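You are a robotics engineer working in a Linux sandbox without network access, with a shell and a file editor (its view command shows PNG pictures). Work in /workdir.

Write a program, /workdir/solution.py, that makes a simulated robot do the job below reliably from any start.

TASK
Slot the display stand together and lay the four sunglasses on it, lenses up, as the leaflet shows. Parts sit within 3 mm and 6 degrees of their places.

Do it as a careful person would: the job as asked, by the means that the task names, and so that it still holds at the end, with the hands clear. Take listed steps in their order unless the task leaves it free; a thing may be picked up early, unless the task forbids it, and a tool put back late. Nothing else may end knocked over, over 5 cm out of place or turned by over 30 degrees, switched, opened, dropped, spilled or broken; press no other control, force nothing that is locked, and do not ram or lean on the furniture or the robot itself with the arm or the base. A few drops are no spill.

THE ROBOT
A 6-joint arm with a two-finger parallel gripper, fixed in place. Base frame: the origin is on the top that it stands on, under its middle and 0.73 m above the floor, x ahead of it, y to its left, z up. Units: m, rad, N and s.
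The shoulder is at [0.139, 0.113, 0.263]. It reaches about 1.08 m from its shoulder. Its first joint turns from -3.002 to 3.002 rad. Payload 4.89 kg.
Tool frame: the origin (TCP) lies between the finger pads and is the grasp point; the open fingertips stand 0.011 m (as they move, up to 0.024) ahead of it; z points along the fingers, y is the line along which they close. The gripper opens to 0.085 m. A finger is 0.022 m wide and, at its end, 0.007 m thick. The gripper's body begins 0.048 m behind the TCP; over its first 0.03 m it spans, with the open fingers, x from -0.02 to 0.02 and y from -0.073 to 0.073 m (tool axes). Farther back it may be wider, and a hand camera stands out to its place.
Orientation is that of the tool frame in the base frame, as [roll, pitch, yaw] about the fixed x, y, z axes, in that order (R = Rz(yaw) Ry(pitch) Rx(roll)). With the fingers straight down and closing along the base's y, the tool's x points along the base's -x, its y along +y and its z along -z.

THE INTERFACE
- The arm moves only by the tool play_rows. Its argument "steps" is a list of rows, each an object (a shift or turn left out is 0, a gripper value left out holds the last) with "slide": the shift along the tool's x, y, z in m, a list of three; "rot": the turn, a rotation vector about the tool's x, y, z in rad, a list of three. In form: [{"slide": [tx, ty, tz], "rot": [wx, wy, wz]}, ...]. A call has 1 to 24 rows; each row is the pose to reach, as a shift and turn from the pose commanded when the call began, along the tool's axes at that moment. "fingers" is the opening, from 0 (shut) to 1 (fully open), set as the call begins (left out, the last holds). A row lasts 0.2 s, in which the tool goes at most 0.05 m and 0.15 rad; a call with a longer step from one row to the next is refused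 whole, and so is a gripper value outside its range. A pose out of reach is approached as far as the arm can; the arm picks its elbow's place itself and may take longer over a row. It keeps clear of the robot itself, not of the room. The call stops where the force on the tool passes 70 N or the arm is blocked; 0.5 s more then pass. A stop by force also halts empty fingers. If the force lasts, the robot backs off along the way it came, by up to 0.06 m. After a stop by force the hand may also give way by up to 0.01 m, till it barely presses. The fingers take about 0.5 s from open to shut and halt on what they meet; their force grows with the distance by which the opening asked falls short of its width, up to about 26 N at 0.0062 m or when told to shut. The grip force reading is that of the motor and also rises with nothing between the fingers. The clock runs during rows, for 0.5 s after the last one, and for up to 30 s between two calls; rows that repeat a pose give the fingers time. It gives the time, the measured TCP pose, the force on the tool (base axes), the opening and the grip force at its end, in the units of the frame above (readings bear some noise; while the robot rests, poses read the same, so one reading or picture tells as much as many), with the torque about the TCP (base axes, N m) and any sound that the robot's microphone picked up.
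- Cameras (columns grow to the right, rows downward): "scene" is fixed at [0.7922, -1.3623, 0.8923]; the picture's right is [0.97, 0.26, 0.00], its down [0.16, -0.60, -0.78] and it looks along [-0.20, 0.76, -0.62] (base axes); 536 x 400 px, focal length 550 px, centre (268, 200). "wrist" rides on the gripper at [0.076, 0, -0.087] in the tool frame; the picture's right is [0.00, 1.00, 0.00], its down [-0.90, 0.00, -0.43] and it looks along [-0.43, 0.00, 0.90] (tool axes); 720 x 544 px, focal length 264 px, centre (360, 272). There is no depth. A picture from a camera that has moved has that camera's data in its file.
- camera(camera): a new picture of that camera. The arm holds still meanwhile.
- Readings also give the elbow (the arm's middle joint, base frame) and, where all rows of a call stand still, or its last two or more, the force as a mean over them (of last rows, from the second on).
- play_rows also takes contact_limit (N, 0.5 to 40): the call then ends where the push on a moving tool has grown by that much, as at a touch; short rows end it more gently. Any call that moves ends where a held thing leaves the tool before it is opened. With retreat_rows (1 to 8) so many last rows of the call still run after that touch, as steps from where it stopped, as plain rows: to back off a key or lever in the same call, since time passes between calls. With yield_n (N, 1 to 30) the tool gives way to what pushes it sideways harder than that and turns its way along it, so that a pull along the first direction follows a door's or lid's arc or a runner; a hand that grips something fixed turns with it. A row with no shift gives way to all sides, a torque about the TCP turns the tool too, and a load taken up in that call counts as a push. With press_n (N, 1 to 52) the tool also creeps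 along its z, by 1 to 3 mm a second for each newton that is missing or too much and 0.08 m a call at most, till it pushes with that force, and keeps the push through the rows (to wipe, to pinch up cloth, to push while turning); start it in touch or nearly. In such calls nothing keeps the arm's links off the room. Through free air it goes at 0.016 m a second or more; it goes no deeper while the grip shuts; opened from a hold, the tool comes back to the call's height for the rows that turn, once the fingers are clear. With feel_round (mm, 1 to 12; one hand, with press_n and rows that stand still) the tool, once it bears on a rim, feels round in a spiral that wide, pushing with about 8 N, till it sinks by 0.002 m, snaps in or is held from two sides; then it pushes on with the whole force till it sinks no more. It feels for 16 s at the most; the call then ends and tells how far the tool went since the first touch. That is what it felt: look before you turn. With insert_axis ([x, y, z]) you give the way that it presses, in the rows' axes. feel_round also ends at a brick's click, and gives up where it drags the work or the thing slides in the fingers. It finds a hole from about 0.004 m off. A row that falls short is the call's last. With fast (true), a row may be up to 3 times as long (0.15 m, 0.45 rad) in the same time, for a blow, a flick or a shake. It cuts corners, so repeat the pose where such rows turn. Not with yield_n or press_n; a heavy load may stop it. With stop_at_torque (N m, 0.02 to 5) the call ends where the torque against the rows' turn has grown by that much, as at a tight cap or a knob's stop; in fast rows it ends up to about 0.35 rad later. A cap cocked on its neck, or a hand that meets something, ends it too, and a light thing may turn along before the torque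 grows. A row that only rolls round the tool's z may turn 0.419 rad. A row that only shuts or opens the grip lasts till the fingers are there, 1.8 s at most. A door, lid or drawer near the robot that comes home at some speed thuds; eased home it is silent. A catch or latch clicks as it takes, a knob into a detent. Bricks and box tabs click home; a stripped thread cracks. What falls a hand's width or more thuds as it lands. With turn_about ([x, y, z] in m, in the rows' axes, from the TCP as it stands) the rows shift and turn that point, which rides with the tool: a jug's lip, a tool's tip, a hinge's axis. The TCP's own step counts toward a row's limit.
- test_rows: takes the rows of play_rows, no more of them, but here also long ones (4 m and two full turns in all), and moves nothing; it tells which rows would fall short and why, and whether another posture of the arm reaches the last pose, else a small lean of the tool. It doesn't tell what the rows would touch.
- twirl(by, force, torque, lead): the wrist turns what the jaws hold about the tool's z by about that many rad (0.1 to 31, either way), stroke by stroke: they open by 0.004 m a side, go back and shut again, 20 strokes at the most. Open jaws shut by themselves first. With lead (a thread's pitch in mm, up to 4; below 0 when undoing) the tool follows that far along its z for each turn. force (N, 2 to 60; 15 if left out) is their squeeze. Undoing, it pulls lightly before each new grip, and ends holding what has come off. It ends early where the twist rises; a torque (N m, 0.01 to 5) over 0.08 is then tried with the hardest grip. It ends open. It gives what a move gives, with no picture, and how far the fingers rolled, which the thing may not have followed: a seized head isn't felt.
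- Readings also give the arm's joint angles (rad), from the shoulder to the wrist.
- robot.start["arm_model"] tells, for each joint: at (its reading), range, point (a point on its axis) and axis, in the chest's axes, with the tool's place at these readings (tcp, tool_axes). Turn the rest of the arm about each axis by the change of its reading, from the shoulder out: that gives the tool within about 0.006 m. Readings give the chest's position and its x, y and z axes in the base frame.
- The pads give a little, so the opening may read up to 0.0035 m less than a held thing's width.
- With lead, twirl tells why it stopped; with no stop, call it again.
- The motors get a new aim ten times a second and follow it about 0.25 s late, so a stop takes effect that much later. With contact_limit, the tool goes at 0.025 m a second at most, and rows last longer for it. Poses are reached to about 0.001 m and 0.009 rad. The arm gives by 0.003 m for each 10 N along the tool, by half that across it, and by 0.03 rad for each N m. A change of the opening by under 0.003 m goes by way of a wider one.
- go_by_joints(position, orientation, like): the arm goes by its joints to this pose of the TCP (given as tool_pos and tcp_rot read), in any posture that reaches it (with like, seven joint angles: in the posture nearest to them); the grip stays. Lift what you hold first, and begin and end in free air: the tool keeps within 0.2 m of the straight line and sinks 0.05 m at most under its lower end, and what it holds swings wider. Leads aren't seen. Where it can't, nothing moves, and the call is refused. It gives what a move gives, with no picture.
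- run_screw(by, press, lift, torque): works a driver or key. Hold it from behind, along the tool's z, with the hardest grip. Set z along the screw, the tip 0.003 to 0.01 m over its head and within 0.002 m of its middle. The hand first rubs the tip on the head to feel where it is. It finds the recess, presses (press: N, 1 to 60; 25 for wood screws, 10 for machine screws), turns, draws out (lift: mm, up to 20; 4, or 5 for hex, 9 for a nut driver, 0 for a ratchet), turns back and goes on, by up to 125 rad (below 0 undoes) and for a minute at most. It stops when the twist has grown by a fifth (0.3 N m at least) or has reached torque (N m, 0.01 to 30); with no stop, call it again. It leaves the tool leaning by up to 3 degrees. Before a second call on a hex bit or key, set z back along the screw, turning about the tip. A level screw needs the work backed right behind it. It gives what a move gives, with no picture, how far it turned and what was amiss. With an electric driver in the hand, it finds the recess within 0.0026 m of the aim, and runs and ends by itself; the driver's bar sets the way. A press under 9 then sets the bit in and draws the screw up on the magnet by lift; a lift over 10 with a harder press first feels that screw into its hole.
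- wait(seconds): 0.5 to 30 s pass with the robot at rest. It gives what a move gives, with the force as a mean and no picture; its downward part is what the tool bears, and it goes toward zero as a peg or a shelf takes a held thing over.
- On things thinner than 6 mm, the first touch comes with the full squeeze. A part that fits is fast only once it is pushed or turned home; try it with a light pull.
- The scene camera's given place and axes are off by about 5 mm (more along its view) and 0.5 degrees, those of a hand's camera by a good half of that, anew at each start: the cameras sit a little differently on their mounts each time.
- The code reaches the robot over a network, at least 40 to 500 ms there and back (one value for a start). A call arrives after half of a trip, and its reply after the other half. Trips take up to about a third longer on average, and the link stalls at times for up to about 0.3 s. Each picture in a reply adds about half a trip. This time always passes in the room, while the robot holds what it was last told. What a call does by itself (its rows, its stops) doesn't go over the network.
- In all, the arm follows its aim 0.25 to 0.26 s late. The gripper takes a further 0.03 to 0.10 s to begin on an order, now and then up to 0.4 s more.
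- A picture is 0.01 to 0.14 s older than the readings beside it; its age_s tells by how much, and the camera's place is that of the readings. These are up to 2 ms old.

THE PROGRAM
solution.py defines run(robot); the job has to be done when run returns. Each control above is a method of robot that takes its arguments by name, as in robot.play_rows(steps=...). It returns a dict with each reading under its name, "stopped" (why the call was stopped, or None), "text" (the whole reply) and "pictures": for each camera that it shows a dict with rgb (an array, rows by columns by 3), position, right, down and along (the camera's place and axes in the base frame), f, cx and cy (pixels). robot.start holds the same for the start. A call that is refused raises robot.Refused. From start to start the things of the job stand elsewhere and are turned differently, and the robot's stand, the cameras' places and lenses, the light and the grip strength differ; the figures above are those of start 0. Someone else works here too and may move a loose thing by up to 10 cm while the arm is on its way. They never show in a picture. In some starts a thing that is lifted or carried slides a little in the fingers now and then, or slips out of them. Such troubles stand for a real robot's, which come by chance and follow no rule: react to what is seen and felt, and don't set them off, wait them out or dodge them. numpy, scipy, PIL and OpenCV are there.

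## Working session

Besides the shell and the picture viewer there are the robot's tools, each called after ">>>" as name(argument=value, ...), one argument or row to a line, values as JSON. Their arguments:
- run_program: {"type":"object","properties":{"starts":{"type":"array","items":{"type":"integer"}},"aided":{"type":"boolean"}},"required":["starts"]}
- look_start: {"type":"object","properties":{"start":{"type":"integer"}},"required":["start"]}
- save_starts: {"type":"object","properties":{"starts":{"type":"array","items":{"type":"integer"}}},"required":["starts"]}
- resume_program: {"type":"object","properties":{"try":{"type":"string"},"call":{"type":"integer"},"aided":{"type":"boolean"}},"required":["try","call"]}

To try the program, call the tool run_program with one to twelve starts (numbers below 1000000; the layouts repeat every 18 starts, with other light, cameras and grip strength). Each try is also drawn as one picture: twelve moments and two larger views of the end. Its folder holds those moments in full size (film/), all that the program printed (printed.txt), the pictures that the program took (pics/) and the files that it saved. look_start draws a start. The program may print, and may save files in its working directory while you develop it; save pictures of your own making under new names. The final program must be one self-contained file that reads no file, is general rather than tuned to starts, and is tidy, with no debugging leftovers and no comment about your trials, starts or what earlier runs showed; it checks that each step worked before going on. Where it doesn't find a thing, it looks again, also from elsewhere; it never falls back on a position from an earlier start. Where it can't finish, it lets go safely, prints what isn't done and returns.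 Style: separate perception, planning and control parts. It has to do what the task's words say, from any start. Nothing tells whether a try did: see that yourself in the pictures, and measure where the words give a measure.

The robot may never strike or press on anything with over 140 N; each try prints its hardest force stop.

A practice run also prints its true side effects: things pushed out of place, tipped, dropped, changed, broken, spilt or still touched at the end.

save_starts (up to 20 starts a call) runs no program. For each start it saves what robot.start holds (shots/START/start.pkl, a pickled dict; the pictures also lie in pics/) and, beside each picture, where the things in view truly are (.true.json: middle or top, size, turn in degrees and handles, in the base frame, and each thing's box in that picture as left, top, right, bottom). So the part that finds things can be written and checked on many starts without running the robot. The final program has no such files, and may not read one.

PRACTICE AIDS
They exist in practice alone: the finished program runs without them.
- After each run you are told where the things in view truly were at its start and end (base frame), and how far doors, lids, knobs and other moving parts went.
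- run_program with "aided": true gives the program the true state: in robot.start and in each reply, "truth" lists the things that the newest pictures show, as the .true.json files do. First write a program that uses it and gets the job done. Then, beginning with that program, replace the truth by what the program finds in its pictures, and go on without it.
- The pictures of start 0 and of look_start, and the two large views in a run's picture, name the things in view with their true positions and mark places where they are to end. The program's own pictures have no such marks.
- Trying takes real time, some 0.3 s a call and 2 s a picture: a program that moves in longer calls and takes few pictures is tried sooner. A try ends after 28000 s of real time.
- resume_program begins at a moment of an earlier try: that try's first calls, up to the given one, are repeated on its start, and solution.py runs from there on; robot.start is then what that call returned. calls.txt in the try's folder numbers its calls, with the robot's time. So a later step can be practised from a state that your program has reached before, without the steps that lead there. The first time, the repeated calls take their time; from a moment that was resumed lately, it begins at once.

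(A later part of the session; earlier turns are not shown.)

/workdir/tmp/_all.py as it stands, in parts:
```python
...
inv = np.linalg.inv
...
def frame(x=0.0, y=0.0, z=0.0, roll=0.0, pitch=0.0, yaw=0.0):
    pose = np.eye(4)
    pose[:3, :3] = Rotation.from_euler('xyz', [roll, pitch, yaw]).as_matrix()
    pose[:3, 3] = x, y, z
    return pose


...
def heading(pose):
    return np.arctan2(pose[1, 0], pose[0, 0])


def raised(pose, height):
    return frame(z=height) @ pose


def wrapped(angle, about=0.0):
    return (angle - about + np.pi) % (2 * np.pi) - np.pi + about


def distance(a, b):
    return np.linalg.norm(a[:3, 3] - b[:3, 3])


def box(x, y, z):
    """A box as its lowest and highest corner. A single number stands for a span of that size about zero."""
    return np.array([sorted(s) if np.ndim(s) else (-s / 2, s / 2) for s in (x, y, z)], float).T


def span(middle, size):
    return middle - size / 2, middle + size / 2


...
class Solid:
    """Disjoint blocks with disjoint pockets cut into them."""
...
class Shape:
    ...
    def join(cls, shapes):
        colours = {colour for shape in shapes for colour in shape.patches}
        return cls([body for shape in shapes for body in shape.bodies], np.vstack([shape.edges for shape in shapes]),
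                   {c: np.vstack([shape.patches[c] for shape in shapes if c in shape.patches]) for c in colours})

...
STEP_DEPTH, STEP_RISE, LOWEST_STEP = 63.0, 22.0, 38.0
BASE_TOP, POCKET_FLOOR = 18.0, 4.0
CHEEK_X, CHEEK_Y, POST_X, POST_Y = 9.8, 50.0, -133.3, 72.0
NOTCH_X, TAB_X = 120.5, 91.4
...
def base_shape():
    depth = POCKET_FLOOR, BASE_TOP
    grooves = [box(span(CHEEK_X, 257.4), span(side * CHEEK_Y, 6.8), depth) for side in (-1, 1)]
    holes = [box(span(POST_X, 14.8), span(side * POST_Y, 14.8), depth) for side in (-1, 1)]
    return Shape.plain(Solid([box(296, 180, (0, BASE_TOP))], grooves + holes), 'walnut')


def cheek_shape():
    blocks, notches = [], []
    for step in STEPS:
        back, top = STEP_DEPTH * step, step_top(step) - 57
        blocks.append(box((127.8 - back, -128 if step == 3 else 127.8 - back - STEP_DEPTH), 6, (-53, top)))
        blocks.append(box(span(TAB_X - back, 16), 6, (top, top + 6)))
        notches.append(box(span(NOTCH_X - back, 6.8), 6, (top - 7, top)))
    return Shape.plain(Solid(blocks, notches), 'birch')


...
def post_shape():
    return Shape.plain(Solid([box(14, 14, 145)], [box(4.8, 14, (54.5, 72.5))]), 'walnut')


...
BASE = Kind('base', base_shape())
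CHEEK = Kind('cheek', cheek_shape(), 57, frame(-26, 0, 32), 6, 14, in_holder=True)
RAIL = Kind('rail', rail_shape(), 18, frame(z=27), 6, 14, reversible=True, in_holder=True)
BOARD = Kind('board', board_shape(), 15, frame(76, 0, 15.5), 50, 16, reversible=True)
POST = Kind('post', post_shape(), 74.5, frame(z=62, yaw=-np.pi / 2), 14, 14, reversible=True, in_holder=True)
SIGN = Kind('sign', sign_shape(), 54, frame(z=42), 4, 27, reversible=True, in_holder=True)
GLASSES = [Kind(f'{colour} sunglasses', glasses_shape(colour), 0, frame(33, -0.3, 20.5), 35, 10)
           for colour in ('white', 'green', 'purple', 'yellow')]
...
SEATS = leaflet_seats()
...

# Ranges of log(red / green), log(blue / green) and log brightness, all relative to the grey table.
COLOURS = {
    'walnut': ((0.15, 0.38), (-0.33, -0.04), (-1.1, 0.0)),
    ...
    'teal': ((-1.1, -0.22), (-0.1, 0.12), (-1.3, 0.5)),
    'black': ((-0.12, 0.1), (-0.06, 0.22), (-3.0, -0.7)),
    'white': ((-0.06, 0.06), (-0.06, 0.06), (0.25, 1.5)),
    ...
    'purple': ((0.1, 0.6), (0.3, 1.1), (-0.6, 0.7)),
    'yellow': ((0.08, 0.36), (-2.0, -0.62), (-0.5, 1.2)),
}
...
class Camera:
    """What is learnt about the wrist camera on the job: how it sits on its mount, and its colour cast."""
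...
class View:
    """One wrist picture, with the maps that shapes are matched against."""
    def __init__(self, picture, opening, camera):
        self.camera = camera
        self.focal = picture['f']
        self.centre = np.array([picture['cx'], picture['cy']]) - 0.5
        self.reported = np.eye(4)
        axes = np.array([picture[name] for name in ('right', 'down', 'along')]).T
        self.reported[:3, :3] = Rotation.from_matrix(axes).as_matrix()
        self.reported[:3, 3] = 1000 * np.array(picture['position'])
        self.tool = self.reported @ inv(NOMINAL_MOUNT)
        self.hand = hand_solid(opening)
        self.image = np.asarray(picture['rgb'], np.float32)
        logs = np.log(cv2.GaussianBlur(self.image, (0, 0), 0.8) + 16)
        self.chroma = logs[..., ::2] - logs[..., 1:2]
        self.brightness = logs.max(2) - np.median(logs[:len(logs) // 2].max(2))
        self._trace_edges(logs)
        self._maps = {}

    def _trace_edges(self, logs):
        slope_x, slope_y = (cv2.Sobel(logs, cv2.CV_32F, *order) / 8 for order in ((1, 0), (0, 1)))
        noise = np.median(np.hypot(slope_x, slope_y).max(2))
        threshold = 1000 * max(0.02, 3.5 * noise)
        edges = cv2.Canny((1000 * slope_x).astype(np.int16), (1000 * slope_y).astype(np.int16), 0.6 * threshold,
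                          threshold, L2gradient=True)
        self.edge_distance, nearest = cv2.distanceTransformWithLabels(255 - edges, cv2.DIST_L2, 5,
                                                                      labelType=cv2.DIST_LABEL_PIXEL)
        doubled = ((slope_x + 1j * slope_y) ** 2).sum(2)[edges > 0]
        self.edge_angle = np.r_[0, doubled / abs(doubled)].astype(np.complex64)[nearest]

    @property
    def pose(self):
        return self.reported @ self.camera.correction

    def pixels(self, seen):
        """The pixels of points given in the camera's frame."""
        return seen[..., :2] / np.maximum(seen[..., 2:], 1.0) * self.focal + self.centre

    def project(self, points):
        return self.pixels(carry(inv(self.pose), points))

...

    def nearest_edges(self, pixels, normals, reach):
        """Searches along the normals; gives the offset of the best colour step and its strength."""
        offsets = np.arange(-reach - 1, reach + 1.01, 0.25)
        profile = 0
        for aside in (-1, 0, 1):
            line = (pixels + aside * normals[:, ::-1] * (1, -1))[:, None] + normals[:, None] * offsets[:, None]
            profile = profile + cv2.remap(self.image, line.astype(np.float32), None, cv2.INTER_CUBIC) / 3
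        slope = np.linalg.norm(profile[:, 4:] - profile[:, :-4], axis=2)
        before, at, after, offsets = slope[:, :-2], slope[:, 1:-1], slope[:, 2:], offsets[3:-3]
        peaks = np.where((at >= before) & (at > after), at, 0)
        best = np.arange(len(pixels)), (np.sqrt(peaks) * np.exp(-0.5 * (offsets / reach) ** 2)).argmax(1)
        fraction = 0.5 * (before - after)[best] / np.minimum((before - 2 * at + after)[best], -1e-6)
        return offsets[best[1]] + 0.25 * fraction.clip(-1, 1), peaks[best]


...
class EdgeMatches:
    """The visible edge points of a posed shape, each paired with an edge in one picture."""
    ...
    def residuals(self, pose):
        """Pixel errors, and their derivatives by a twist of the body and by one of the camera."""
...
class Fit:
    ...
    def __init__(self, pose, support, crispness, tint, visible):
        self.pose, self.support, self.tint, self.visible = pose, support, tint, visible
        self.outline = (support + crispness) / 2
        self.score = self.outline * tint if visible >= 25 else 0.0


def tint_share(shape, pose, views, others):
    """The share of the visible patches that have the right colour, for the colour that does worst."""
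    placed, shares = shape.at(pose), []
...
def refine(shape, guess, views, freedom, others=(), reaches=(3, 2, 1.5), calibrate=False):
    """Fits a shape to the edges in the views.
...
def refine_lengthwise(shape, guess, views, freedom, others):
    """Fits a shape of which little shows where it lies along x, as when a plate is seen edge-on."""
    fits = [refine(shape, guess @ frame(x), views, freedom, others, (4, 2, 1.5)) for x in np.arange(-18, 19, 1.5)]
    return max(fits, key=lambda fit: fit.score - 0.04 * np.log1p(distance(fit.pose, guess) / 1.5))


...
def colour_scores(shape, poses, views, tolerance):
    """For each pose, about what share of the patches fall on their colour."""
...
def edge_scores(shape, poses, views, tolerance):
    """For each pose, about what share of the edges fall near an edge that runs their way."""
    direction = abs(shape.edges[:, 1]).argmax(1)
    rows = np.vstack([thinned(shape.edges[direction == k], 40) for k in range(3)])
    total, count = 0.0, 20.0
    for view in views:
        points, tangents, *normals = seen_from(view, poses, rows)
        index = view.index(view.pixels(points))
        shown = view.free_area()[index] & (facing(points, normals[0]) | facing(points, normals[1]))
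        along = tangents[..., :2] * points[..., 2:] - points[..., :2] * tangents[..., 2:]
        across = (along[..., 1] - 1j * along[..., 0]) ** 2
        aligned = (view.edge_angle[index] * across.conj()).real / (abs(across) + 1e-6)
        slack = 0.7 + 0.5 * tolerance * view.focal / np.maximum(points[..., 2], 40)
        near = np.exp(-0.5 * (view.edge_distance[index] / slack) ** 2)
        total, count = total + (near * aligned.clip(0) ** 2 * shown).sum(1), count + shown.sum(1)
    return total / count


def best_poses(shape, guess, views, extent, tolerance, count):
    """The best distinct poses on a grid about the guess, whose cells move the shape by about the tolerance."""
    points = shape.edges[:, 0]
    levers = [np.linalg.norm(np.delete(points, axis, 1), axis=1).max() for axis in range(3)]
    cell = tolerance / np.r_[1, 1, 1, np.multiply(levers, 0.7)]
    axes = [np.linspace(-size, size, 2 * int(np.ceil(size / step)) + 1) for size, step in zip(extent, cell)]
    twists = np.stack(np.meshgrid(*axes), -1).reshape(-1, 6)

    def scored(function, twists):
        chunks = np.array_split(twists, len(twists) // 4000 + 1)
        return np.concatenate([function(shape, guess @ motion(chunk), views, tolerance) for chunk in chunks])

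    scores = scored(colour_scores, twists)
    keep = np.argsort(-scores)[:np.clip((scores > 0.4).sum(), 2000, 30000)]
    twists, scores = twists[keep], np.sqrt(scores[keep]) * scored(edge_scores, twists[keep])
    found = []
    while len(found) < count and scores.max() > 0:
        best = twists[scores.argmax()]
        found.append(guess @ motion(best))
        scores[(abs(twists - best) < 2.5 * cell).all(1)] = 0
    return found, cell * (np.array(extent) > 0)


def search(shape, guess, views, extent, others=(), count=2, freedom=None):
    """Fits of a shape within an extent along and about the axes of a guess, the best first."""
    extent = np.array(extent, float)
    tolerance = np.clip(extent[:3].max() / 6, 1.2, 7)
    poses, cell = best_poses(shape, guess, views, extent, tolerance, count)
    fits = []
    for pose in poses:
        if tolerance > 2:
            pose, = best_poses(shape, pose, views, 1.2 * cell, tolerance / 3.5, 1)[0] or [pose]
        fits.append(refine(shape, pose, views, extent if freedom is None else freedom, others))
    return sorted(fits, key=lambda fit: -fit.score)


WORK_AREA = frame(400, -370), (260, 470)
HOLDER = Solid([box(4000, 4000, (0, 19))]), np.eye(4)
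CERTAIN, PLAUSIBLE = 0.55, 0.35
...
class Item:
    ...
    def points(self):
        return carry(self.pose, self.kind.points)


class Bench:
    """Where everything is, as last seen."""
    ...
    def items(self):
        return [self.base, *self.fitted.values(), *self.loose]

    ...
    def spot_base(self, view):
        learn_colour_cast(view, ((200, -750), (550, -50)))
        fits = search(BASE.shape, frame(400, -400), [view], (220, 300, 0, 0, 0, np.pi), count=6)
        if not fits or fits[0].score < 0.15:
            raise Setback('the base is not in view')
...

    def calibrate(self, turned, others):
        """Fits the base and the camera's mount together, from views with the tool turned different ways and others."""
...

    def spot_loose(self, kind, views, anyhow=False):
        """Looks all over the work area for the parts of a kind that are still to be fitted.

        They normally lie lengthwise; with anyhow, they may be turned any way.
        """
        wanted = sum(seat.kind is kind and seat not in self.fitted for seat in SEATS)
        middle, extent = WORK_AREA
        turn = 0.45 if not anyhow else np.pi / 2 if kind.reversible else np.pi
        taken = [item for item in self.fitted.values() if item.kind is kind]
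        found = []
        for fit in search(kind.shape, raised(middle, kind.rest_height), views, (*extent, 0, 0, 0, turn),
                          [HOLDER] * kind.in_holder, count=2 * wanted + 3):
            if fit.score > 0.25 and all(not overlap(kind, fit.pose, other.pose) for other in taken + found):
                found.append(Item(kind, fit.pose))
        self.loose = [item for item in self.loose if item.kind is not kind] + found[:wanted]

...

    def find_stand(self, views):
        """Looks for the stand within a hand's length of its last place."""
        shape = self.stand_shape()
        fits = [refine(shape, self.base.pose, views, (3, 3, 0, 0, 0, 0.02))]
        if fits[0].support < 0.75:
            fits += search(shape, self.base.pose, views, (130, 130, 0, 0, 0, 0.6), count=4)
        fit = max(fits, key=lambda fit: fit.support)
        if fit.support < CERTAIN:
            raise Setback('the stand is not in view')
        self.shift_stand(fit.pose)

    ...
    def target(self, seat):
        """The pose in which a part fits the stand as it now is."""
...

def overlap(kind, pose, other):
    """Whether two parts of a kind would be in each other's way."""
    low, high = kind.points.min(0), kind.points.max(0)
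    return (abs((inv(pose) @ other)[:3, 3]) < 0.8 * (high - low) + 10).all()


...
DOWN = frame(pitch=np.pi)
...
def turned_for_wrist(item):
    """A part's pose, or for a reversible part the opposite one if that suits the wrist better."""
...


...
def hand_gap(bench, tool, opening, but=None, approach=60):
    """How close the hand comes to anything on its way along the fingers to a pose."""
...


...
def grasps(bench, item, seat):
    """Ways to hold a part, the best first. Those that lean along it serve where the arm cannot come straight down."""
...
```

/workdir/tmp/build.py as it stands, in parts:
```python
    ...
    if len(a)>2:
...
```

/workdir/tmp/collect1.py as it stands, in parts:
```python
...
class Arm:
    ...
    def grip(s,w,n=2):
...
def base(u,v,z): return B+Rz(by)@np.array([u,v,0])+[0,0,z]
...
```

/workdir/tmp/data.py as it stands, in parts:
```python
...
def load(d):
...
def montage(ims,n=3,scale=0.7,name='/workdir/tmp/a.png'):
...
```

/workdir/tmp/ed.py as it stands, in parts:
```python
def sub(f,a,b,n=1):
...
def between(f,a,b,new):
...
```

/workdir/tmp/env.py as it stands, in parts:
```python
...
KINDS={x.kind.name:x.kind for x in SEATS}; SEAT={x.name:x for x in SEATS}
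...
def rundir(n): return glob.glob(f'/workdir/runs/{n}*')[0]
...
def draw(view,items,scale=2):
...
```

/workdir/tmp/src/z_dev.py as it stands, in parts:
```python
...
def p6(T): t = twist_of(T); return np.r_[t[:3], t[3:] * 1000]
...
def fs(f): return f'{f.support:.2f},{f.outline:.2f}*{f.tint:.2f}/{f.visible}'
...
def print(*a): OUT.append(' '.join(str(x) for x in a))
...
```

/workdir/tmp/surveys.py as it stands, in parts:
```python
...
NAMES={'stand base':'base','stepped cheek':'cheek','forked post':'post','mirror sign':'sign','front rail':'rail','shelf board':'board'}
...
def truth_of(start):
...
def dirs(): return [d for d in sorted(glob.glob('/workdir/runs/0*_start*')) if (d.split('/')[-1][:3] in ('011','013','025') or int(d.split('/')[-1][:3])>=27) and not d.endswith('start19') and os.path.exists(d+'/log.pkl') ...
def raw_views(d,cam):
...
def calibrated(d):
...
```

View /workdir/tmp/a.png

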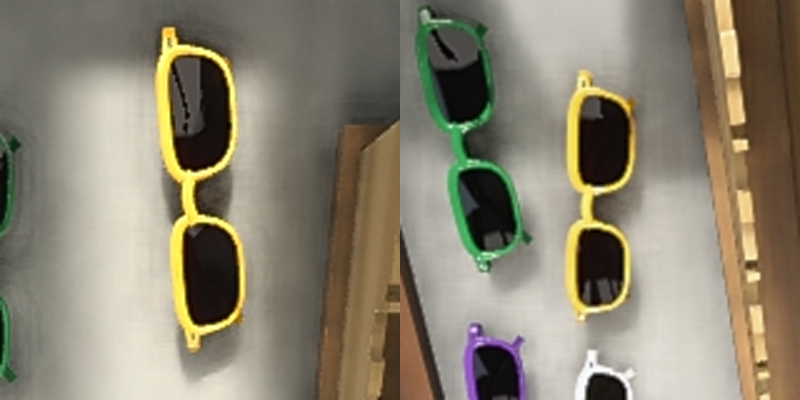

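```bash
cd /workdir/tmp; cat ed.py; python3 - <<'EOF'
from ed import *
sub('b',"'black': ((-0.12, 0.1), (-0.06, 0.22), (-3.0, -0.7)),","'black': ((-0.25, 0.3), (-0.2, 0.3), (-3.0, -0.7)),")
sub('b',"'yellow': ((0.08, 0.36), (-2.0, -0.62), (-0.5, 1.2)),","'yellow': ((-0.02, 0.36), (-2.0, -0.52), (-0.5, 1.2)),")
sub('b',"    cell = tolerance / np.r_[1, 1, 1, np.multiply(levers, 0.7)]\n","    cell = tolerance / np.r_[1, 1, 1, np.maximum(levers, 40) * 0.7]\n")
between('c',"    def spot_loose(","    def find_stand(",'''    def spot_loose(self, kind, views):
        """Finds the parts of a kind that are still to be fitted: where they were, or else anywhere in the work area.

        They normally lie lengthwise; those that stand in no holder may have been turned any way.
        """
        wanted = sum(seat.kind is kind and seat not in self.fitted for seat in SEATS)
        middle, extent = WORK_AREA
        middle, others = raised(middle, kind.rest_height), [HOLDER] * kind.in_holder
        former = [item for item in self.loose if item.kind is kind]
        self.loose = [item for item in self.loose if item.kind is not kind]
        found = []

        def accept(fits, least):
            for fit in fits:
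                taken = [item for item in (*self.fitted.values(), *found) if item.kind is kind]
                if len(found) < wanted and fit.good(least) and not any(overlap(i, fit.pose) for i in taken):
                    found.append(Item(kind, fit.pose))

        accept([refine(kind.shape, item.pose, views, (1, 1, 0, 0, 0, 0.01), others) for item in former], 0.75)
        turns = [0.45] if kind.in_holder else [0.45, np.pi / 2 if kind.reversible else np.pi]
        for turn in turns:
            if len(found) < wanted:
                fits = search(kind.shape, middle, views, (*extent, 0, 0, 0, turn), others, 4 * wanted + 6)
                print(kind.name, [(round(f.outline,2),round(f.tint,2)) for f in fits[:wanted+2]])
                accept(fits, CERTAIN if turn == turns[-1] else 0.65)
        self.loose += found

    def locate(self, item, views):
        """Measures a loose part near its last place; tells whether it is there."""
        kind, turn = item.kind, 0.2
        if kind is POST:
            self.align_with_rack(item)
            turn = 0.0
        others = [body for other in self.items() if other.kind is not kind for body in other.bodies]
        others += [HOLDER] * kind.in_holder
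        freedom = 5, 5, 0.3, 0.02, 0.002, 0.01 + turn / 5
        fits = search(kind.shape, item.pose, views, (20, 24, 0, 0, 0, turn), others, 6, freedom)
        fits.append(refine_lengthwise(kind.shape, item.pose, views, freedom, others))
        fit = max(fits, key=lambda fit: fit.score)
        if fit.good(CERTAIN):
            item.pose = fit.pose
        return fit.good(CERTAIN)

    def align_with_rack(self, post):
        """A post is too slim to show its heading well, but stands square to the sign in the same rack."""
        for sign in self.loose:
            if sign.kind is SIGN:
                post.pose = post.pose @ frame(yaw=wrapped(2 * (heading(sign.pose) - heading(post.pose))) / 2)

''')
between('c',"def overlap(",None,'''def overlap(item, pose):
    """Whether another part of its kind at a pose would be in an item's way."""
    low, high = item.kind.points.min(0), item.kind.points.max(0)
    return (abs((inv(item.pose) @ pose)[:3, 3]) < 0.8 * (high - low) + 10).all()
''')
sub('b',"if visible >= 25 else 0.0\n","if visible >= 25 else 0.0\n\n    def good(self, least_outline):\n        return self.outline > least_outline and self.score > 0.3\n")
EOF
timeout 575 python3 surveys.py > s.txt; grep -v "\[" s.txt; python3 - <<'EOF'
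import collections
D=collections.defaultdict(list)
for l in open('/workdir/tmp/s.txt'):
    if '[' in l:
        n,r=l.split(' [',1); D[n].append(eval('['+r.replace('np.float64','').replace('np.float32','')))
for n,v in D.items(): print(n,len(v),'min true',sorted(x[-3] for x in v)[:3],'min tint',min(x[-3][1] for x in v),'max false',sorted(x[-2] for x in v)[-3:])
EOF
```

```text
def sub(f,a,b,n=1):
    f='/workdir/tmp/src/'+[x for x in __import__('os').listdir('/workdir/tmp/src') if x.startswith(f)][0]
    s=open(f).read(); assert a in s,(f,a); open(f,'w').write(s.replace(a,b,n))
def between(f,a,b,new):
    f='/workdir/tmp/src/'+[x for x in __import__('os').listdir('/workdir/tmp/src') if x.startswith(f)][0]
    s=open(f).read(); i=s.index(a); j=s.index(b,i) if b else len(s); open(f,'w').write(s[:i]+new+s[j:])
18 16 
20 16  post 2mm -0.08;
21 16 
22 15  post 1mm -0.11;
23 15  post 0mm 0.06; post 6mm 0.64;
24 15  post 1mm -0.09; post 1mm -0.07;
25 15 
26 15  post 1mm -0.08;
27 15 
28 15  post 9mm -0.26;
29 15  post 1mm -0.17; post 1mm -0.14;
30 15  post 1mm 0.10;
31 15 
32 15  rail 4mm 0.00; post 2mm -0.17;
33 14  post 1mm -0.07;
34 14 
35 15 
37 14  post 1mm -0.19;
38 15  post 1mm -0.06;
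39 15  post 1mm -0.12; post 1mm -0.12;
40 14  cheek count 1; cheek 36mm -0.01; post 1mm 0.20; post 1mm -0.09;
41 14  rail count 3; rail 36mm -0.00;
42 14 
43 15 
44 14 
45 15  post 1mm -0.07;
46 19  post 1mm -0.18;
cheek 27 min true [(0.42, 0.87), (0.8, 0.88), (0.85, 0.89)] min tint 0.7 max false [(0.6, 0.97), (0.61, 0.95), (0.65, 0.95)]
rail 27 min true [(0.82, 0.94), (0.82, 0.94), (0.83, 0.9)] min tint 0.9 max false [(0.89, 0.91), (0.89, 0.91), (0.9, 0.87)]
board 27 min true [(0.83, 1.0), (0.84, 0.99), (0.85, 0.99)] min tint 0.81 max false [(0.79, 0.92), (0.79, 0.93), (0.8, 0.83)]
post 27 min true [(0.55, 0.95), (0.67, 0.93), (0.67, 0.97)] min tint 0.7 max false [(0.88, 0.88), (0.9, 0.94), (0.96, 0.48)]
sign 27 min true [(0.83, 0.8), (0.84, 0.84), (0.86, 0.86)] min tint 0.7 max false [(0.73, 0.49), (0.74, 0.48), (0.74, 0.49)]
white sunglasses 28 min true [(0.62, 0.88), (0.62, 0.88), (0.69, 0.78)] min tint 0.78 max false [(0.88, 0.85), (0.88, 0.91), (0.89, 0.79)]
green sunglasses 27 min true [(0.78, 0.76), (0.92, 0.88), (0.92, 0.89)] min tint 0.76 max false [(0.68, 0.55), (0.7, 0.67), (0.7, 0.68)]
purple sunglasses 27 min true [(0.89, 0.81), (0.95, 0.55), (0.95, 0.89)] min tint 0.55 max false [(0.83, 0.67), (0.85, 0.87), (0.86, 0.87)]
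yellow sunglasses 27 min true [(0.91, 0.83), (0.92, 0.71), (0.96, 0.91)] min tint 0.68 max false [(0.82, 0.61), (0.85, 0.72), (0.88, 0.79)]
```

```bash
cd /workdir/tmp; cat > t10.py <<'EOF'
from surveys import *
for run,k in (('025_start40',CHEEK),('025_start41',RAIL),('027_start46',GLASSES[0])):
    d=rundir(run); b,V=calibrated(d); W=[V[0]]+V[4:]; start=int(run[-2:])
    middle,extent=WORK_AREA
    P,cell=best_poses(k.shape,raised(middle,k.rest_height),W,np.array((*extent,0,0,0,0.45)),7,22); P=np.array(P)
    print(run,cell); 
    c=colour_scores(k.shape,P,W,7); e=edge_scores(k.shape,P,W,7)
    print(np.c_[[p6(p)[[0,1,5]] for p in P],c,e][:12])
    for u in truth_of(start):
        if u.kind is k:
            f=refine(k.shape,u.pose,W,(2,2,0,0,0,.02),[HOLDER]*k.in_holder); print('  true',fs(f),p6(f.pose)[[0,1,5]],colour_scores(k.shape,f.pose[None],W,7),edge_scores(k.shape,f.pose[None],W,7))
EOF
python3 t10.py | cut -c1-90
```

```text
025_start40 [7.   7.   0.   0.   0.   0.08]
[[ 331.58  -58.97  -75.      0.95    0.47]
 [ 331.58  -45.15  150.      0.92    0.35]
 [ 393.16  -72.79  -75.      0.91    0.31]
 [ 358.95  -72.79 -150.      0.95    0.28]
 [ 393.16  -52.06 -225.      0.88    0.3 ]
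 [ 434.21 -750.15   -0.      0.94    0.28]
 [ 393.16  -52.06   -0.      0.89    0.29]
 [ 270.    -31.32 -150.      0.81    0.3 ]
 [ 331.58  -38.24 -225.      0.88    0.29]
 [ 270.    -52.06   75.      0.88    0.28]
 [ 270.   -736.32   -0.      0.93    0.27]
 [ 461.58 -750.15   -0.      0.94    0.27]]
  true 0.95,0.93*0.99/609 [331.35 -57.57 -94.43] [0.96] [0.55]
  true 0.92,0.90*0.82/574 [334.79 -21.76 -93.73] [0.9] [0.46]
025_start41 [7.   7.   0.   0.   0.   0.13]
[[ 543.68 -729.41    0.      0.83    0.48]
 [ 365.79 -729.41    0.      0.73    0.51]
 [ 543.68 -770.88    0.      0.87    0.46]
 [ 365.79 -770.88    0.      0.85    0.46]
 [ 386.32 -770.88    0.      0.84    0.43]
 [ 523.16 -729.41    0.      0.73    0.45]
 [ 413.68 -770.88    0.      0.9     0.4 ]
 [ 420.53 -729.41    0.      0.81    0.42]
 [ 468.42 -770.88    0.      0.9     0.39]
 [ 523.16 -770.88    0.      0.83    0.41]
 [ 502.63 -770.88    0.      0.92    0.38]
 [ 386.32 -736.32    0.      0.82    0.4 ]]
  true 0.96,0.96*0.95/242 [  540.75  -765.13 -3126.56] [0.91] [0.46]
  true 0.89,0.89*0.96/232 [  369.9   -768.04 -3122.29] [0.89] [0.49]
  true 0.96,0.96*0.98/249 [  539.95  -729.18 -3126.94] [0.91] [0.5]
  true 0.90,0.90*0.95/232 [  369.26  -731.96 -3123.64] [0.93] [0.54]
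027_start46 [7.   7.   0.   0.   0.   0.17]
[[ 468.42 -148.82   -0.      0.95    0.77]
 [ 502.63 -217.94  300.      0.53    0.51]
 [ 536.84 -155.74 -300.      0.52    0.41]
 [ 536.84 -141.91  150.      0.52    0.37]
 [ 365.79 -238.68  150.      0.48    0.37]
 [ 468.42 -162.65 -450.      0.6     0.32]
 [ 311.05 -135.    300.      0.44    0.37]
 [ 297.37 -238.68  300.      0.33    0.43]
 [ 571.05 -204.12  300.      0.4     0.39]
 [ 461.58 -135.    450.      0.56    0.33]
 [ 502.63 -231.76 -150.      0.41    0.36]
 [ 297.37 -259.41 -300.      0.33    0.38]]
  true 0.55,0.53*0.71/354 [  469.75  -149.6  -3117.66] [0.87] [0.62]
```

```bash
cd /workdir/tmp; cat > t10.py <<'EOF'
from surveys import *
tiles=[]
for run,k in (('027_start46',GLASSES[0]),):
    d=rundir(run); b,V=calibrated(d); W=[V[0]]+V[4:]; start=int(run[-2:])
    for u in truth_of(start):
        if u.kind is k:
          for p in (u.pose,u.pose@frame(yaw=np.pi)):
            f=refine(k.shape,p,W,(2,2,0,0,0,.05)); print(fs(f),p6(f.pose),[fs(refine(k.shape,f.pose,[v],np.zeros(6))) for v in W])
            for v in (W[0],W[2]):
                q=v.project(f.pose[:3,3][None])[0].astype(int); im=draw(v,[Item(k,f.pose)],5); im=cv2.copyMakeBorder(im,300,300,300,300,0); tiles.append(im[q[1]*5+50:q[1]*5+550,q[0]*5+150:q[0]*5+450])
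montage(tiles,4,1)
EOF
python3 t10.py
```

```text
0.57,0.56*0.70/354 [  469.95  -149.81     0.       0.      -0.   -3106.21] ['0.60,0.58*0.77/118', '0.52,0.51*0.50/118', '0.60,0.58*0.79/118']
0.64,0.64*0.89/354 [ 469.51 -150.19   -0.     -0.      0.      8.35] ['0.65,0.65*0.86/118', '0.42,0.42*0.82/118', '0.78,0.78*0.96/118']
```

View /workdir/tmp/a.png

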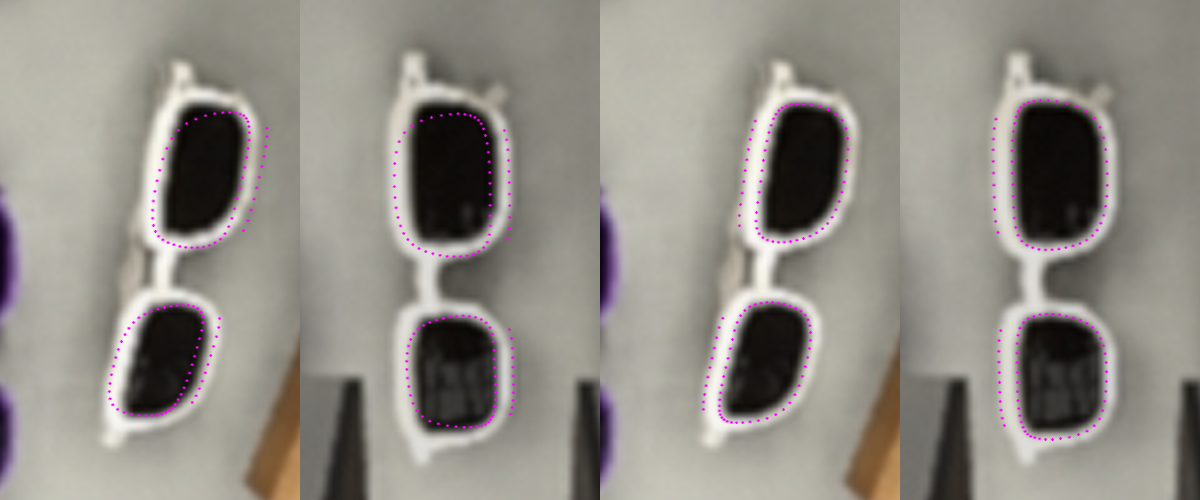

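```bash
cd /workdir/tmp; cat > t10.py <<'EOF'
from surveys import *
import _all
G=[1]
def ne(self,pixels,normals,reach):
    offsets=np.arange(-reach-1,reach+1.01,0.25); profile=0
    img=self.__dict__.setdefault('lin%s'%G[0],None)
    if img is None: img=self.__dict__['lin%s'%G[0]]=((self.image/255)**G[0]).astype(np.float32)
    for aside in (-1,0,1):
        line=(pixels+aside*normals[:,::-1]*(1,-1))[:,None]+normals[:,None]*offsets[:,None]
        profile=profile+cv2.remap(img,line.astype(np.float32),None,cv2.INTER_CUBIC)/3
    coded=255*profile.clip(0)**(1/G[0])
    slope,strength=(np.linalg.norm(p[:,4:]-p[:,:-4],axis=2) for p in (profile,coded))
    before,at,after,offsets=slope[:,:-2],slope[:,1:-1],slope[:,2:],offsets[3:-3]
    peaks=np.where((at>=before)&(at>after),strength[:,1:-1],0)
    best=np.arange(len(pixels)),(np.sqrt(peaks)*np.exp(-0.5*(offsets/reach)**2)).argmax(1)
    fraction=0.5*(before-after)[best]/np.minimum((before-2*at+after)[best],-1e-9)
    return offsets[best[1]]+0.25*fraction.clip(-1,1),peaks[best]
View.nearest_edges=ne
B=pickle.load(open('benches.pkl','rb'))
for d in dirs()[-10:]+dirs()[:4]:
    b,V=calibrated(d); start=int(d.split('start')[-1]); line=f'{start}'
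    white=[p for n,p in B[start%18][1] if n.startswith('white')][0]; board=[p for n,p in B[start%18][1] if n=='board'][0]
    for k,p,W in ((BASE,b.base.pose,V[1:4]),(GLASSES[0],white,[V[0],V[5]]),(BOARD,board,[V[0],V[4]])):
        line+=' |'
        for g in (1,1.6,2.2):
            G[0]=g; f=refine(k.shape,p,W,(2,2,.5,0,0,.02)); e=np.concatenate([EdgeMatches(v,k.shape,f.pose,[],2).residuals(f.pose)[0] for v in W])
            line+=f' {f.support:.2f}/{np.median(abs(e)):.2f}'
    print(line)
EOF
python3 t10.py
```

```text
37 | 1.00/0.15 1.00/0.13 1.00/0.13 | 1.00/0.25 1.00/0.14 1.00/0.13 | 0.90/0.20 0.88/0.17 0.85/0.17
38 | 1.00/0.12 1.00/0.13 1.00/0.14 | 1.00/0.31 1.00/0.24 1.00/0.20 | 0.99/0.22 0.98/0.22 0.98/0.22
39 | 1.00/0.17 1.00/0.12 1.00/0.14 | 1.00/0.39 1.00/0.17 1.00/0.10 | 0.90/0.15 0.90/0.14 0.90/0.14
40 | 0.99/0.16 0.99/0.14 0.99/0.16 | 0.99/0.42 1.00/0.23 1.00/0.19 | 0.94/0.21 0.91/0.18 0.89/0.18
41 | 0.99/0.21 0.99/0.16 1.00/0.16 | 0.90/0.52 1.00/0.24 1.00/0.15 | 0.89/0.22 0.90/0.18 0.89/0.20
42 | 0.99/0.15 0.99/0.14 0.99/0.14 | 1.00/0.39 1.00/0.26 1.00/0.21 | 0.90/0.20 0.89/0.18 0.89/0.18
43 | 1.00/0.16 1.00/0.15 1.00/0.17 | 1.00/0.20 1.00/0.14 1.00/0.14 | 0.91/0.23 0.89/0.21 0.88/0.20
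44 | 1.00/0.14 1.00/0.14 1.00/0.14 | 1.00/0.23 1.00/0.16 1.00/0.14 | 0.92/0.24 0.92/0.22 0.92/0.21
45 | 0.99/0.22 1.00/0.14 1.00/0.12 | 0.75/0.64 1.00/0.33 1.00/0.21 | 0.90/0.28 0.89/0.16 0.88/0.12
46 | 0.98/0.23 0.98/0.14 0.98/0.12 | 0.71/0.61 1.00/0.39 1.00/0.23 | 0.98/0.33 0.98/0.18 0.94/0.15
18 | 1.00/0.15 1.00/0.15 0.99/0.15 | 0.89/0.37 0.95/0.34 0.97/0.30 | 1.00/0.21 1.00/0.21 0.99/0.21
20 | 1.00/0.14 1.00/0.14 1.00/0.14 | 0.96/0.22 0.97/0.20 0.99/0.20 | 1.00/0.19 1.00/0.19 0.99/0.21
21 | 1.00/0.15 1.00/0.15 1.00/0.16 | 0.90/0.39 0.93/0.30 0.97/0.26 | 0.97/0.09 0.97/0.10 0.97/0.11
22 | 0.99/0.15 0.99/0.14 0.99/0.14 | 0.81/0.50 0.85/0.46 0.87/0.40 | 0.96/0.20 0.96/0.18 0.95/0.16
```

```bash
cd /workdir/tmp; python3 - <<'EOF'
from ed import *
sub('b',"""        logs = np.log(cv2.GaussianBlur(self.image""","""        self.light = (self.image / 255) ** GAMMA
        logs = np.log(cv2.GaussianBlur(self.image""")
sub('b',"\n# Ranges of log(red","GAMMA = 2.2\n\n# Ranges of log(red")
between('b',"    def nearest_edges(","        best = np.arange(len(pixels))",'''    def nearest_edges(self, pixels, normals, reach):
        """Searches along the normals; gives the offset of the best colour step and its strength.

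        Steps are located in linear light, where blur spreads them evenly to both sides.
        """
        offsets = np.arange(-reach - 1, reach + 1.01, 0.25)
        profile = 0
        for aside in (-1, 0, 1):
            line = (pixels + aside * normals[:, ::-1] * (1, -1))[:, None] + normals[:, None] * offsets[:, None]
            profile = profile + cv2.remap(self.light, line.astype(np.float32), None, cv2.INTER_CUBIC).clip(0) / 3
        slope, strength = (np.linalg.norm(p[:, 4:] - p[:, :-4], axis=2) for p in (profile, 255 * profile ** (1 / GAMMA)))
        before, at, after, offsets = slope[:, :-2], slope[:, 1:-1], slope[:, 2:], offsets[3:-3]
        peaks = np.where((at >= before) & (at > after), strength[:, 1:-1], 0)
''')
sub('b',"[best], -1e-6)","[best], -1e-9)")
between('b',"    keep = np.argsort(-scores)","    twists, scores = twists[keep]","    keep = np.argsort(-scores)[:max((scores > 0.5).sum(), 2000)]\n")
between('b',"    fits = []\n    for pose in poses:",None,'''    if tolerance > 2:
        poses = [closer for pose in poses for closer in best_poses(shape, pose, views, 1.2 * cell, tolerance / 3.5, 2)[0]]
    fits = [refine(shape, pose, views, extent if freedom is None else freedom, others) for pose in poses]
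    return sorted(fits, key=lambda fit: -fit.score)
''')
sub('c',"                print(kind.name, [(round(f.outline,2),round(f.tint,2)) for f in fits[:wanted+2]])\n","")
sub('c',"others, 4 * wanted + 6)","others, 2 * wanted + 4)")
EOF
rm cal.pkl; (python3 surveys.py > s.txt &) ; cat > dims.py <<'EOF'
"""per-face offsets (mm, outward +) of the box models, from the survey close-ups"""
from surveys import *
import collections
def face_offsets(kind,cases):
    S=kind.shape; A=[];Y=[];keys={}
    for views,pose,others,free in cases:
        pose=refine(S,pose,views,free,others).pose; rows=[]
        for v in views:
            m=EdgeMatches(v,S,pose,others,1.5); e,J,_=m.residuals(pose)
            for p,ei,Ji,w in zip(m.points,e,J,m.weights):
                r=S.edges[np.argmin(np.linalg.norm(S.edges[:,0]-p,axis=1))]
                if abs(ei)>1.2 or w<0.3: continue
                d={}
                for n in r[2:]:
                    a=abs(n).argmax(); d[keys.setdefault((a,round(p[a],1),int(n[a])),len(keys))]=Ji[a]
                A.append(d); Y.append(-ei)
    M=np.zeros((len(A),len(keys)))
    for i,d in enumerate(A):
        for k,x in d.items(): M[i,k]=x
    x=np.linalg.solve(M.T@M+np.eye(len(keys))*3,M.T@np.array(Y)); n=(M**2).sum(0)
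    for a in range(3): print(kind.name,'xyz'[a],' '.join(f'{k[1]}{x[i]:+.2f}' for k,i in sorted(keys.items()) if k[0]==a and n[i]>25))
if __name__=='__main__':
    C=collections.defaultdict(list)
    for d in dirs()[:17]:
        L=pickle.load(open(d+'/log.pkl','rb')); F=sorted(glob.glob(d+'/pics/*_wrist.png'))[1:]; cam=Camera(); V=raw_views(d,cam); b=Bench(); b.spot_base(V[0]); b.calibrate(V[1:4],[V[0]]+V[4:])
        C[BASE].append((V[1:4],b.base.pose,[],(1,1,0,0,0,.01))); T=truth_of(int(d[-2:]))
        for l,f in list(zip(L,F))[6:]:
            k=KINDS[NAMES.get(l['tag'],l['tag'])]
            if k in GLASSES: continue
            v=View(dict(l['pic'],rgb=cv2.imread(f)[:,:,::-1].copy()),20,cam)
            for it in T:
                if it.kind is k and np.linalg.norm((it.pose-v.tool)[:2,3])<120: C[k].append(([v,V[0]]+V[4:],it.pose,[HOLDER]*k.in_holder+[x for o in T if o is not it for x in o.bodies],(2,2,0,.01,.002,.02)))
    for k,c in C.items(): face_offsets(k,c)
EOF
timeout 550 python3 dims.py
```

```text
bash:  5273 Killed                     timeout 550 python3 dims.py
```

```bash
cd /workdir/tmp; free -m | head -2; sed -i 's/dirs()\[:17\]/dirs()[:17:3]/' dims.py; timeout 550 python3 dims.py; cat s.txt
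```

```text
               total        used        free      shared  buff/cache   available
Mem:            3984         871        3175          13         123        3113
base x -148.0+0.01 -140.7+0.15 -125.9+0.16 -118.9+0.14 138.5+0.20 148.0-0.03
base y -90.0+0.11 -79.4-0.02 -64.6+0.09 -53.4-0.07 -46.6-0.00 46.6-0.05 53.4+0.02 64.6-0.04 79.4+0.06 90.0-0.01
base z 18.0+0.03
rail x -78.0+0.23 78.0-0.08
rail y -3.0+0.14 3.0-0.13
rail z 14.0-0.08
board x -78.0+0.04 -53.5-0.01 -46.5-0.05 46.5-0.02 53.5-0.02 78.0-0.28
board y -25.0+0.03 -8.5-0.04 8.5+0.02 25.0-0.06
board z -3.0+0.51 3.0-0.11
cheek x -128.0-0.07 -105.6+0.06 -89.6-0.06 -71.9+0.04 -65.1+0.03 -61.2-0.00 -42.6+0.06 -26.6-0.05 -8.9+0.05 -2.1-0.04 1.8-0.01 20.4+0.34 36.4-0.14 54.1+0.09 60.9+0.10 64.8-0.04 83.4+0.36 99.4-0.26 117.1+0.12 123.9+0.27 127.8+0.23
cheek y -3.0+0.12 3.0-0.05
cheek z -19.0-0.23 -13.0-0.54 3.0-0.12 9.0-0.66 25.0-0.04 31.0-0.68 40.0+0.29 47.0-0.07 53.0-0.55
sign x -94.2-0.82 94.2+0.15
sign y -2.0+0.00 2.0+0.04
sign z 50.0+0.10
post x -7.0+0.30 -2.4-0.03 2.4+0.12 7.0-0.31
post y -7.0+0.20 7.0-0.18
post z 72.5-0.13
18 19 
20 19  post 2mm -0.06;
21 20 
22 32  post 1mm -0.08;
23 19  post 6mm -0.57;
```

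```bash
cd /workdir/tmp; python3 - <<'EOF'
from ed import *
sub('a',"CHEEK_X, CHEEK_Y, POST_X, POST_Y = 9.8, 50.0, -133.3, 72.0","CHEEK_X, CHEEK_Y, POST_X, POST_Y = 10.0, 50.0, -133.1, 72.0")
sub('a',"span(CHEEK_X, 257.4)","span(CHEEK_X, 257.5)")
sub('a',"""        blocks.append(box((127.8 - back, -128 if step == 3 else 127.8 - back - STEP_DEPTH), 6, (-53, top)))
        blocks.append(box(span(TAB_X - back, 16), 6, (top, top + 6)))""","""        blocks.append(box((127.9 - back, -128 if step == 3 else 127.9 - back - STEP_DEPTH), 6, (-53, top)))
        blocks.append(box(span(TAB_X - back, 16), 6, (top, top + 5.5)))""")
sub('a',"Solid([box(14, 14, 145)], [box(4.8, 14, (54.5, 72.5))])","Solid([box(13.6, 13.6, 145)], [box(4.8, 13.6, (54.5, 72.5))])")
EOF
sleep 200; cat s.txt | tr '\n' '|'; python3 - <<'EOF'
import pickle
s=pickle.load(open('/workdir/shots/0/start.pkl','rb')); m=s['arm_model']; print(m if len(str(m))<1500 else str(m)[:1500])
EOF
```

```text
18 19 |20 19  post 2mm -0.06;|21 20 |22 32  post 1mm -0.08;|23 19  post 6mm -0.57;|24 20  post 1mm -0.07;|25 19 |26 18 |27 19 |28 19  post 14mm -0.26;|29 20  post 1mm -0.09;|30 18 |31 19 |32 18  post 1mm -0.10;|33 21 |34 20 |35 20 |37 18  post 0mm -0.08;|38 19 |{'at': [-0.60877, 0.23597, 0.0, 1.61722, 1.85319, 1.5708, -0.60825], 'range': [[-2.96706, 2.96706], [-1.65806, 1.95477], [0.0, 0.0], [0.03491, 2.86234], [-1.15192, 4.76475], [-2.96706, 2.96706], [-3.05433, 3.05433]], 'point': [[0.06, 0.0, 0.0], [0.1389, 0.1132, 0.0], [0.1389, 0.1132, 0.0], [0.1455, -0.0511, 0.4133], [0.4544, -0.2663, 0.304], [0.527, -0.1622, 0.304], [0.609, -0.2193, 0.204]], 'axis': [[0.0, 0.0, 1.0], [0.5718, 0.8204, 0.0], [0.0, 0.0, 0.0], [0.5718, 0.8204, 0.0], [-0.5718, -0.8204, 0.0], [-0.8204, 0.5718, 0.0], [0.0, 0.0, -1.0]], 'slides': [False, False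, False, False, False, False, False], 'tcp': [0.609, -0.2193, 0.062], 'tool_axes': [[-1.0, 0.0005, 0.0], [0.0005, 1.0, 0.0], [0.0, 0.0, -1.0]]}
```

```bash
cd /workdir/tmp
cat s.txt | tail -9 | tr '\n' '|'; ls -la benches.pkl; cat > plan.py <<'EOF'
from env import *
B=pickle.load(open('benches.pkl','rb'))
for lay in sorted(B):
    b=Bench(); b.base=Item(BASE,B[lay][0]); b.loose=[Item(KINDS[n],p) for n,p in B[lay][1]]; line=f'{lay:2d}'
    for seat in SEATS:
        k=seat.kind; it=min([i for i in b.loose if i.kind is k],key=lambda i:distance(i.pose,b.target(seat))); it.pose=turned_for_wrist(it)
        if k is BOARD:
            line+=' ['+' '.join(f'{hand_gap(b,it.pose@frame(yaw=y)@k.grip@DOWN,o,it):.0f}' for y in (0,np.pi) for o in (64,58))+']'
        elif k in GLASSES:
            g=grasps(b,it,seat)[0]; line+=f' {hand_gap(b,it.pose@g.tool,g.opening,it):.0f}/{hand_gap(b,b.target(seat)@g.tool,g.release,it):.0f}'
        else:
            g=grasps(b,it,seat)[0]; x=hand_gap(b,it.pose@g.tool,g.opening,it)
            if x<2: line+=f' {k.name}{x:.0f}'
        b.loose.remove(it); b.fitted[seat]=Item(k,b.target(seat))
    print(line,flush=True)
EOF
timeout 500 python3 plan.py
```

```text
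38 19 |39 20  post 0mm -0.08;|40 19  cheek count 1; cheek 36mm -0.01; post 19mm -0.19;|41 17 |42 19 |43 20 |44 20 |45 21 |46 19  post 1mm -0.07;|-rw-r--r-- 1 agent agent 53263 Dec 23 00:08 benches.pkl
 0 [11 13 3 4] [-0 3 13 15] [20 20 22 21] [20 20 20 20] 28/2 4/2 26/2 20/2
 1 [13 15 3 6] [3 6 13 15] [22 22 20 20] [20 20 20 20] 18/2 12/2 12/2 104/2
 2 [13 15 5 8] [4 7 13 15] [22 22 20 20] [20 20 20 20] 11/2 4/2 34/2 20/2
 3 [13 15 12 12] [4 7 10 12] [22 22 20 20] [20 20 20 20] 38/2 18/2 15/2 20/2Traceback (most recent call last):
  File "/workdir/tmp/plan.py", line 6, in <module>
    k=seat.kind; it=min([i for i in b.loose if i.kind is k],key=lambda i:distance(i.pose,b.target(seat))); it.pose=turned_for_wrist(it)
                    ~~~^^^^^^^^^^^^^^^^^^^^^^^^^^^^^^^^^^^^^^^^^^^^^^^^^^^^^^^^^^^^^^^^^^^^^^^^^^^^^^^^^^
ValueError: min() iterable argument is empty
```

```bash
cd /workdir/tmp; cat > t10.py <<'EOF'
from surveys import *
k=CHEEK; d=rundir('025_start40'); b,V=calibrated(d); W=[V[0]]+V[4:]
for dy in (-7,-3.5,0,3.5,7):
    P=np.array([frame(334.8+dx,-21.8+dy,57,yaw=y) for dx in (-3,3) for y in (-0.15,-0.094,-0.075)])
    print(dy,colour_scores(k.shape,P,W,7),edge_scores(k.shape,P,W,7))
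middle,extent=WORK_AREA
P,cell=best_poses(k.shape,raised(middle,k.rest_height),W,np.array((*extent,0,0,0,0.45)),7,8); print(np.array([p6(p)[[0,1,5]] for p in P]).round(),edge_scores(k.shape,np.array(P),W,7))
EOF
python3 t10.py
```

```text
-7 [0.89 0.89 0.88 0.88 0.88 0.88] [0.27 0.27 0.25 0.21 0.25 0.22]
-3.5 [0.91 0.91 0.91 0.92 0.9  0.9 ] [0.28 0.22 0.22 0.23 0.24 0.25]
0 [0.91 0.91 0.91 0.9  0.91 0.9 ] [0.27 0.32 0.28 0.23 0.3  0.28]
3.5 [0.91 0.92 0.92 0.9  0.92 0.93] [0.25 0.29 0.28 0.28 0.29 0.28]
7 [0.82 0.9  0.92 0.74 0.91 0.93] [0.24 0.27 0.29 0.29 0.28 0.3 ]
[[ 332.  -59.  -75.]
 [ 332.  -38.   75.]
 [ 393.  -66.  -75.]
 [ 359.  -73.  -75.]
 [ 373.  -52.   -0.]
 [ 332.  -24. -150.]
 [ 393.  -52. -300.]
 [ 297.  -52.  -75.]] [0.47 0.36 0.33 0.29 0.29 0.29 0.29 0.29]
```

```bash
cd /workdir/tmp; python3 - <<'EOF'
from ed import *
between('b',"        self.edge_distance, nearest =","    @property\n    def pose",'''        doubled = np.angle(((slope_x + 1j * slope_y) ** 2).sum(2))
        elsewhere = [(edges == 0) | (abs(wrapped(doubled - 2 * np.pi * k / DIRECTIONS)) > 0.6) for k in range(DIRECTIONS)]
        self.edge_distance = np.array([cv2.distanceTransform(mask.astype(np.uint8), cv2.DIST_L2, 5).clip(0, 99)
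                                       for mask in elsewhere], np.float16)

''')
sub('b',"GAMMA = 2.2\n","GAMMA, DIRECTIONS = 2.2, 12\n")
between('b',"        across = (along[..., 1]","    return total / count",'''        direction = np.rint(np.arctan2(-along[..., 0], along[..., 1]) * DIRECTIONS / np.pi).astype(int) % DIRECTIONS
        slack = 0.7 + 0.5 * tolerance * view.focal / np.maximum(points[..., 2], 40)
        near = np.exp(-0.5 * (view.edge_distance[(direction, *index)] / slack) ** 2)
        total, count = total + (near * shown).sum(1), count + shown.sum(1)
''')
EOF
python3 t10.py; (python3 surveys.py > s.txt &); sleep 560; cat s.txt | tr '\n' '|'
```

```text
-7 [0.89 0.89 0.88 0.88 0.88 0.88] [0.52 0.5  0.48 0.46 0.51 0.5 ]
-3.5 [0.91 0.91 0.91 0.92 0.9  0.9 ] [0.55 0.55 0.55 0.51 0.57 0.57]
0 [0.91 0.91 0.91 0.9  0.91 0.9 ] [0.55 0.62 0.6  0.54 0.64 0.64]
3.5 [0.91 0.92 0.92 0.9  0.92 0.93] [0.52 0.57 0.57 0.53 0.62 0.61]
7 [0.82 0.9  0.92 0.74 0.91 0.93] [0.46 0.5  0.5  0.49 0.55 0.56]
[[ 332.  -59.  -75.]
 [ 338.  -18.  -75.]
 [ 332.  -38.   75.]
 [ 393.  -52. -300.]
 [ 297.  -52.  -75.]
 [ 393.  -66.  -75.]
 [ 352.  -66. -150.]
 [ 393.  -45.   -0.]] [0.73 0.59 0.58 0.55 0.52 0.5  0.48 0.48]
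18 17 |20 17 |21 17 |22 17 |23 16  post 6mm 0.54;|24 17 |25 17 |26 16 |27 18 |28 17 |29 19 |30 16  post 1mm 0.10;|31 16 |32 17 |33 17 |34 16 |35 16 |37 16 |38 16 |39 17 |40 17 |41 16 |42 18 |43 17 |44 17 |45 18 |46 18 |
```

```bash
cd /workdir/tmp; timeout 500 python3 plan.py
```

```text
 0 [11 13 3 4] [-0 3 13 15] [20 20 22 21] [20 20 20 20] 28/2 4/2 26/2 20/2
 1 [13 15 3 6] [3 6 13 15] [22 22 20 20] [20 20 20 20] 18/2 12/2 12/2 104/2
 2 [13 15 5 8] [4 7 13 15] [22 22 20 20] [20 20 20 20] 11/2 4/2 34/2 20/2
 3 [13 15 12 12] [4 7 10 12] [22 22 20 20] [20 20 20 20] 38/2 18/2 15/2 20/2
 4 [13 15 7 10] [7 10 13 15] [22 21 20 20] [20 20 20 20] 63/2 7/2 21/2 20/2
 5 [13 15 7 7] [-5 -2 13 15] [20 20 22 21] [93 94 89 90] 28/2 17/2 40/2 20/2
 6 [13 15 9 12] [5 8 13 15] [22 21 20 20] [20 20 20 20] 6/2 8/2 8/2 91/2
 7 [9 11 -4 -3] [0 0 13 15] [22 22 74 76] [20 20 119 120] 39/2 13/2 14/2 20/2
 8 [13 15 1 1] [-9 -9 4 6] [22 22 71 72] [20 20 98 99] 26/2 18/2 28/2 20/2
 9 [13 15 4 7] [5 8 13 15] [22 22 20 20] [20 20 20 20] 45/2 10/2 26/2 20/2
10 [13 15 8 8] [-8 -8 3 6] [22 21 70 72] [20 20 117 118] 19/2 22/2 56/2 20/2
11 cheek-1 [5 5 -5 -5] [0 0 13 15] [22 22 20 20] [20 20 20 20] 15/2 3/2 23/2 75/2
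12 [13 15 -6 -5] [-5 -5 10 12] [22 22 20 20] [85 86 95 96] 15/2 17/2 46/2 20/2
13 [13 15 -6 -4] [-1 2 13 15] [22 22 20 20] [83 85 100 101] 18/2 7/2 27/2 122/2
14 [13 15 1 4] [4 7 13 15] [22 21 20 20] [20 20 20 20] 47/2 7/2 4/2 131/2
15 [4 4 4 4] [20 20 22 21] [-2 1 13 15] [20 20 20 20] 44/2 15/2 9/2 20/2
16 [12 14 -10 -10] [-1 -1 11 12] [22 22 70 72] [20 20 72 74] 73/2 6/2 15/2 20/2
17 [13 15 13 15] [13 15 13 15] [22 22 20 20] [20 20 20 20] 35/2 5/2 28/2 119/2
```

```bash
cd /workdir/tmp; python3 - <<'EOF'
from env import *
B=pickle.load(open('benches.pkl','rb')); o=sorted(B,key=lambda l:B[l][0][0,3]); print([(l,*B[l][0][:2,3].round().astype(int).tolist()) for l in o])
montage([cv2.imread(f'/workdir/shots/{l}/pics/000_scene.png')[60:380,60:500,::-1] for l in (o[0],o[1],o[8],o[-1])],2,1.5)
EOF
```

```text
[(6, 300, -427), (11, 346, -383), (10, 363, -394), (4, 376, -380), (3, 386, -429), (12, 398, -443), (14, 399, -421), (9, 410, -434), (13, 414, -426), (15, 426, -436), (16, 434, -446), (2, 435, -339), (8, 440, -440), (7, 450, -432), (1, 456, -432), (5, 462, -435), (17, 470, -431), (0, 475, -378)]
```

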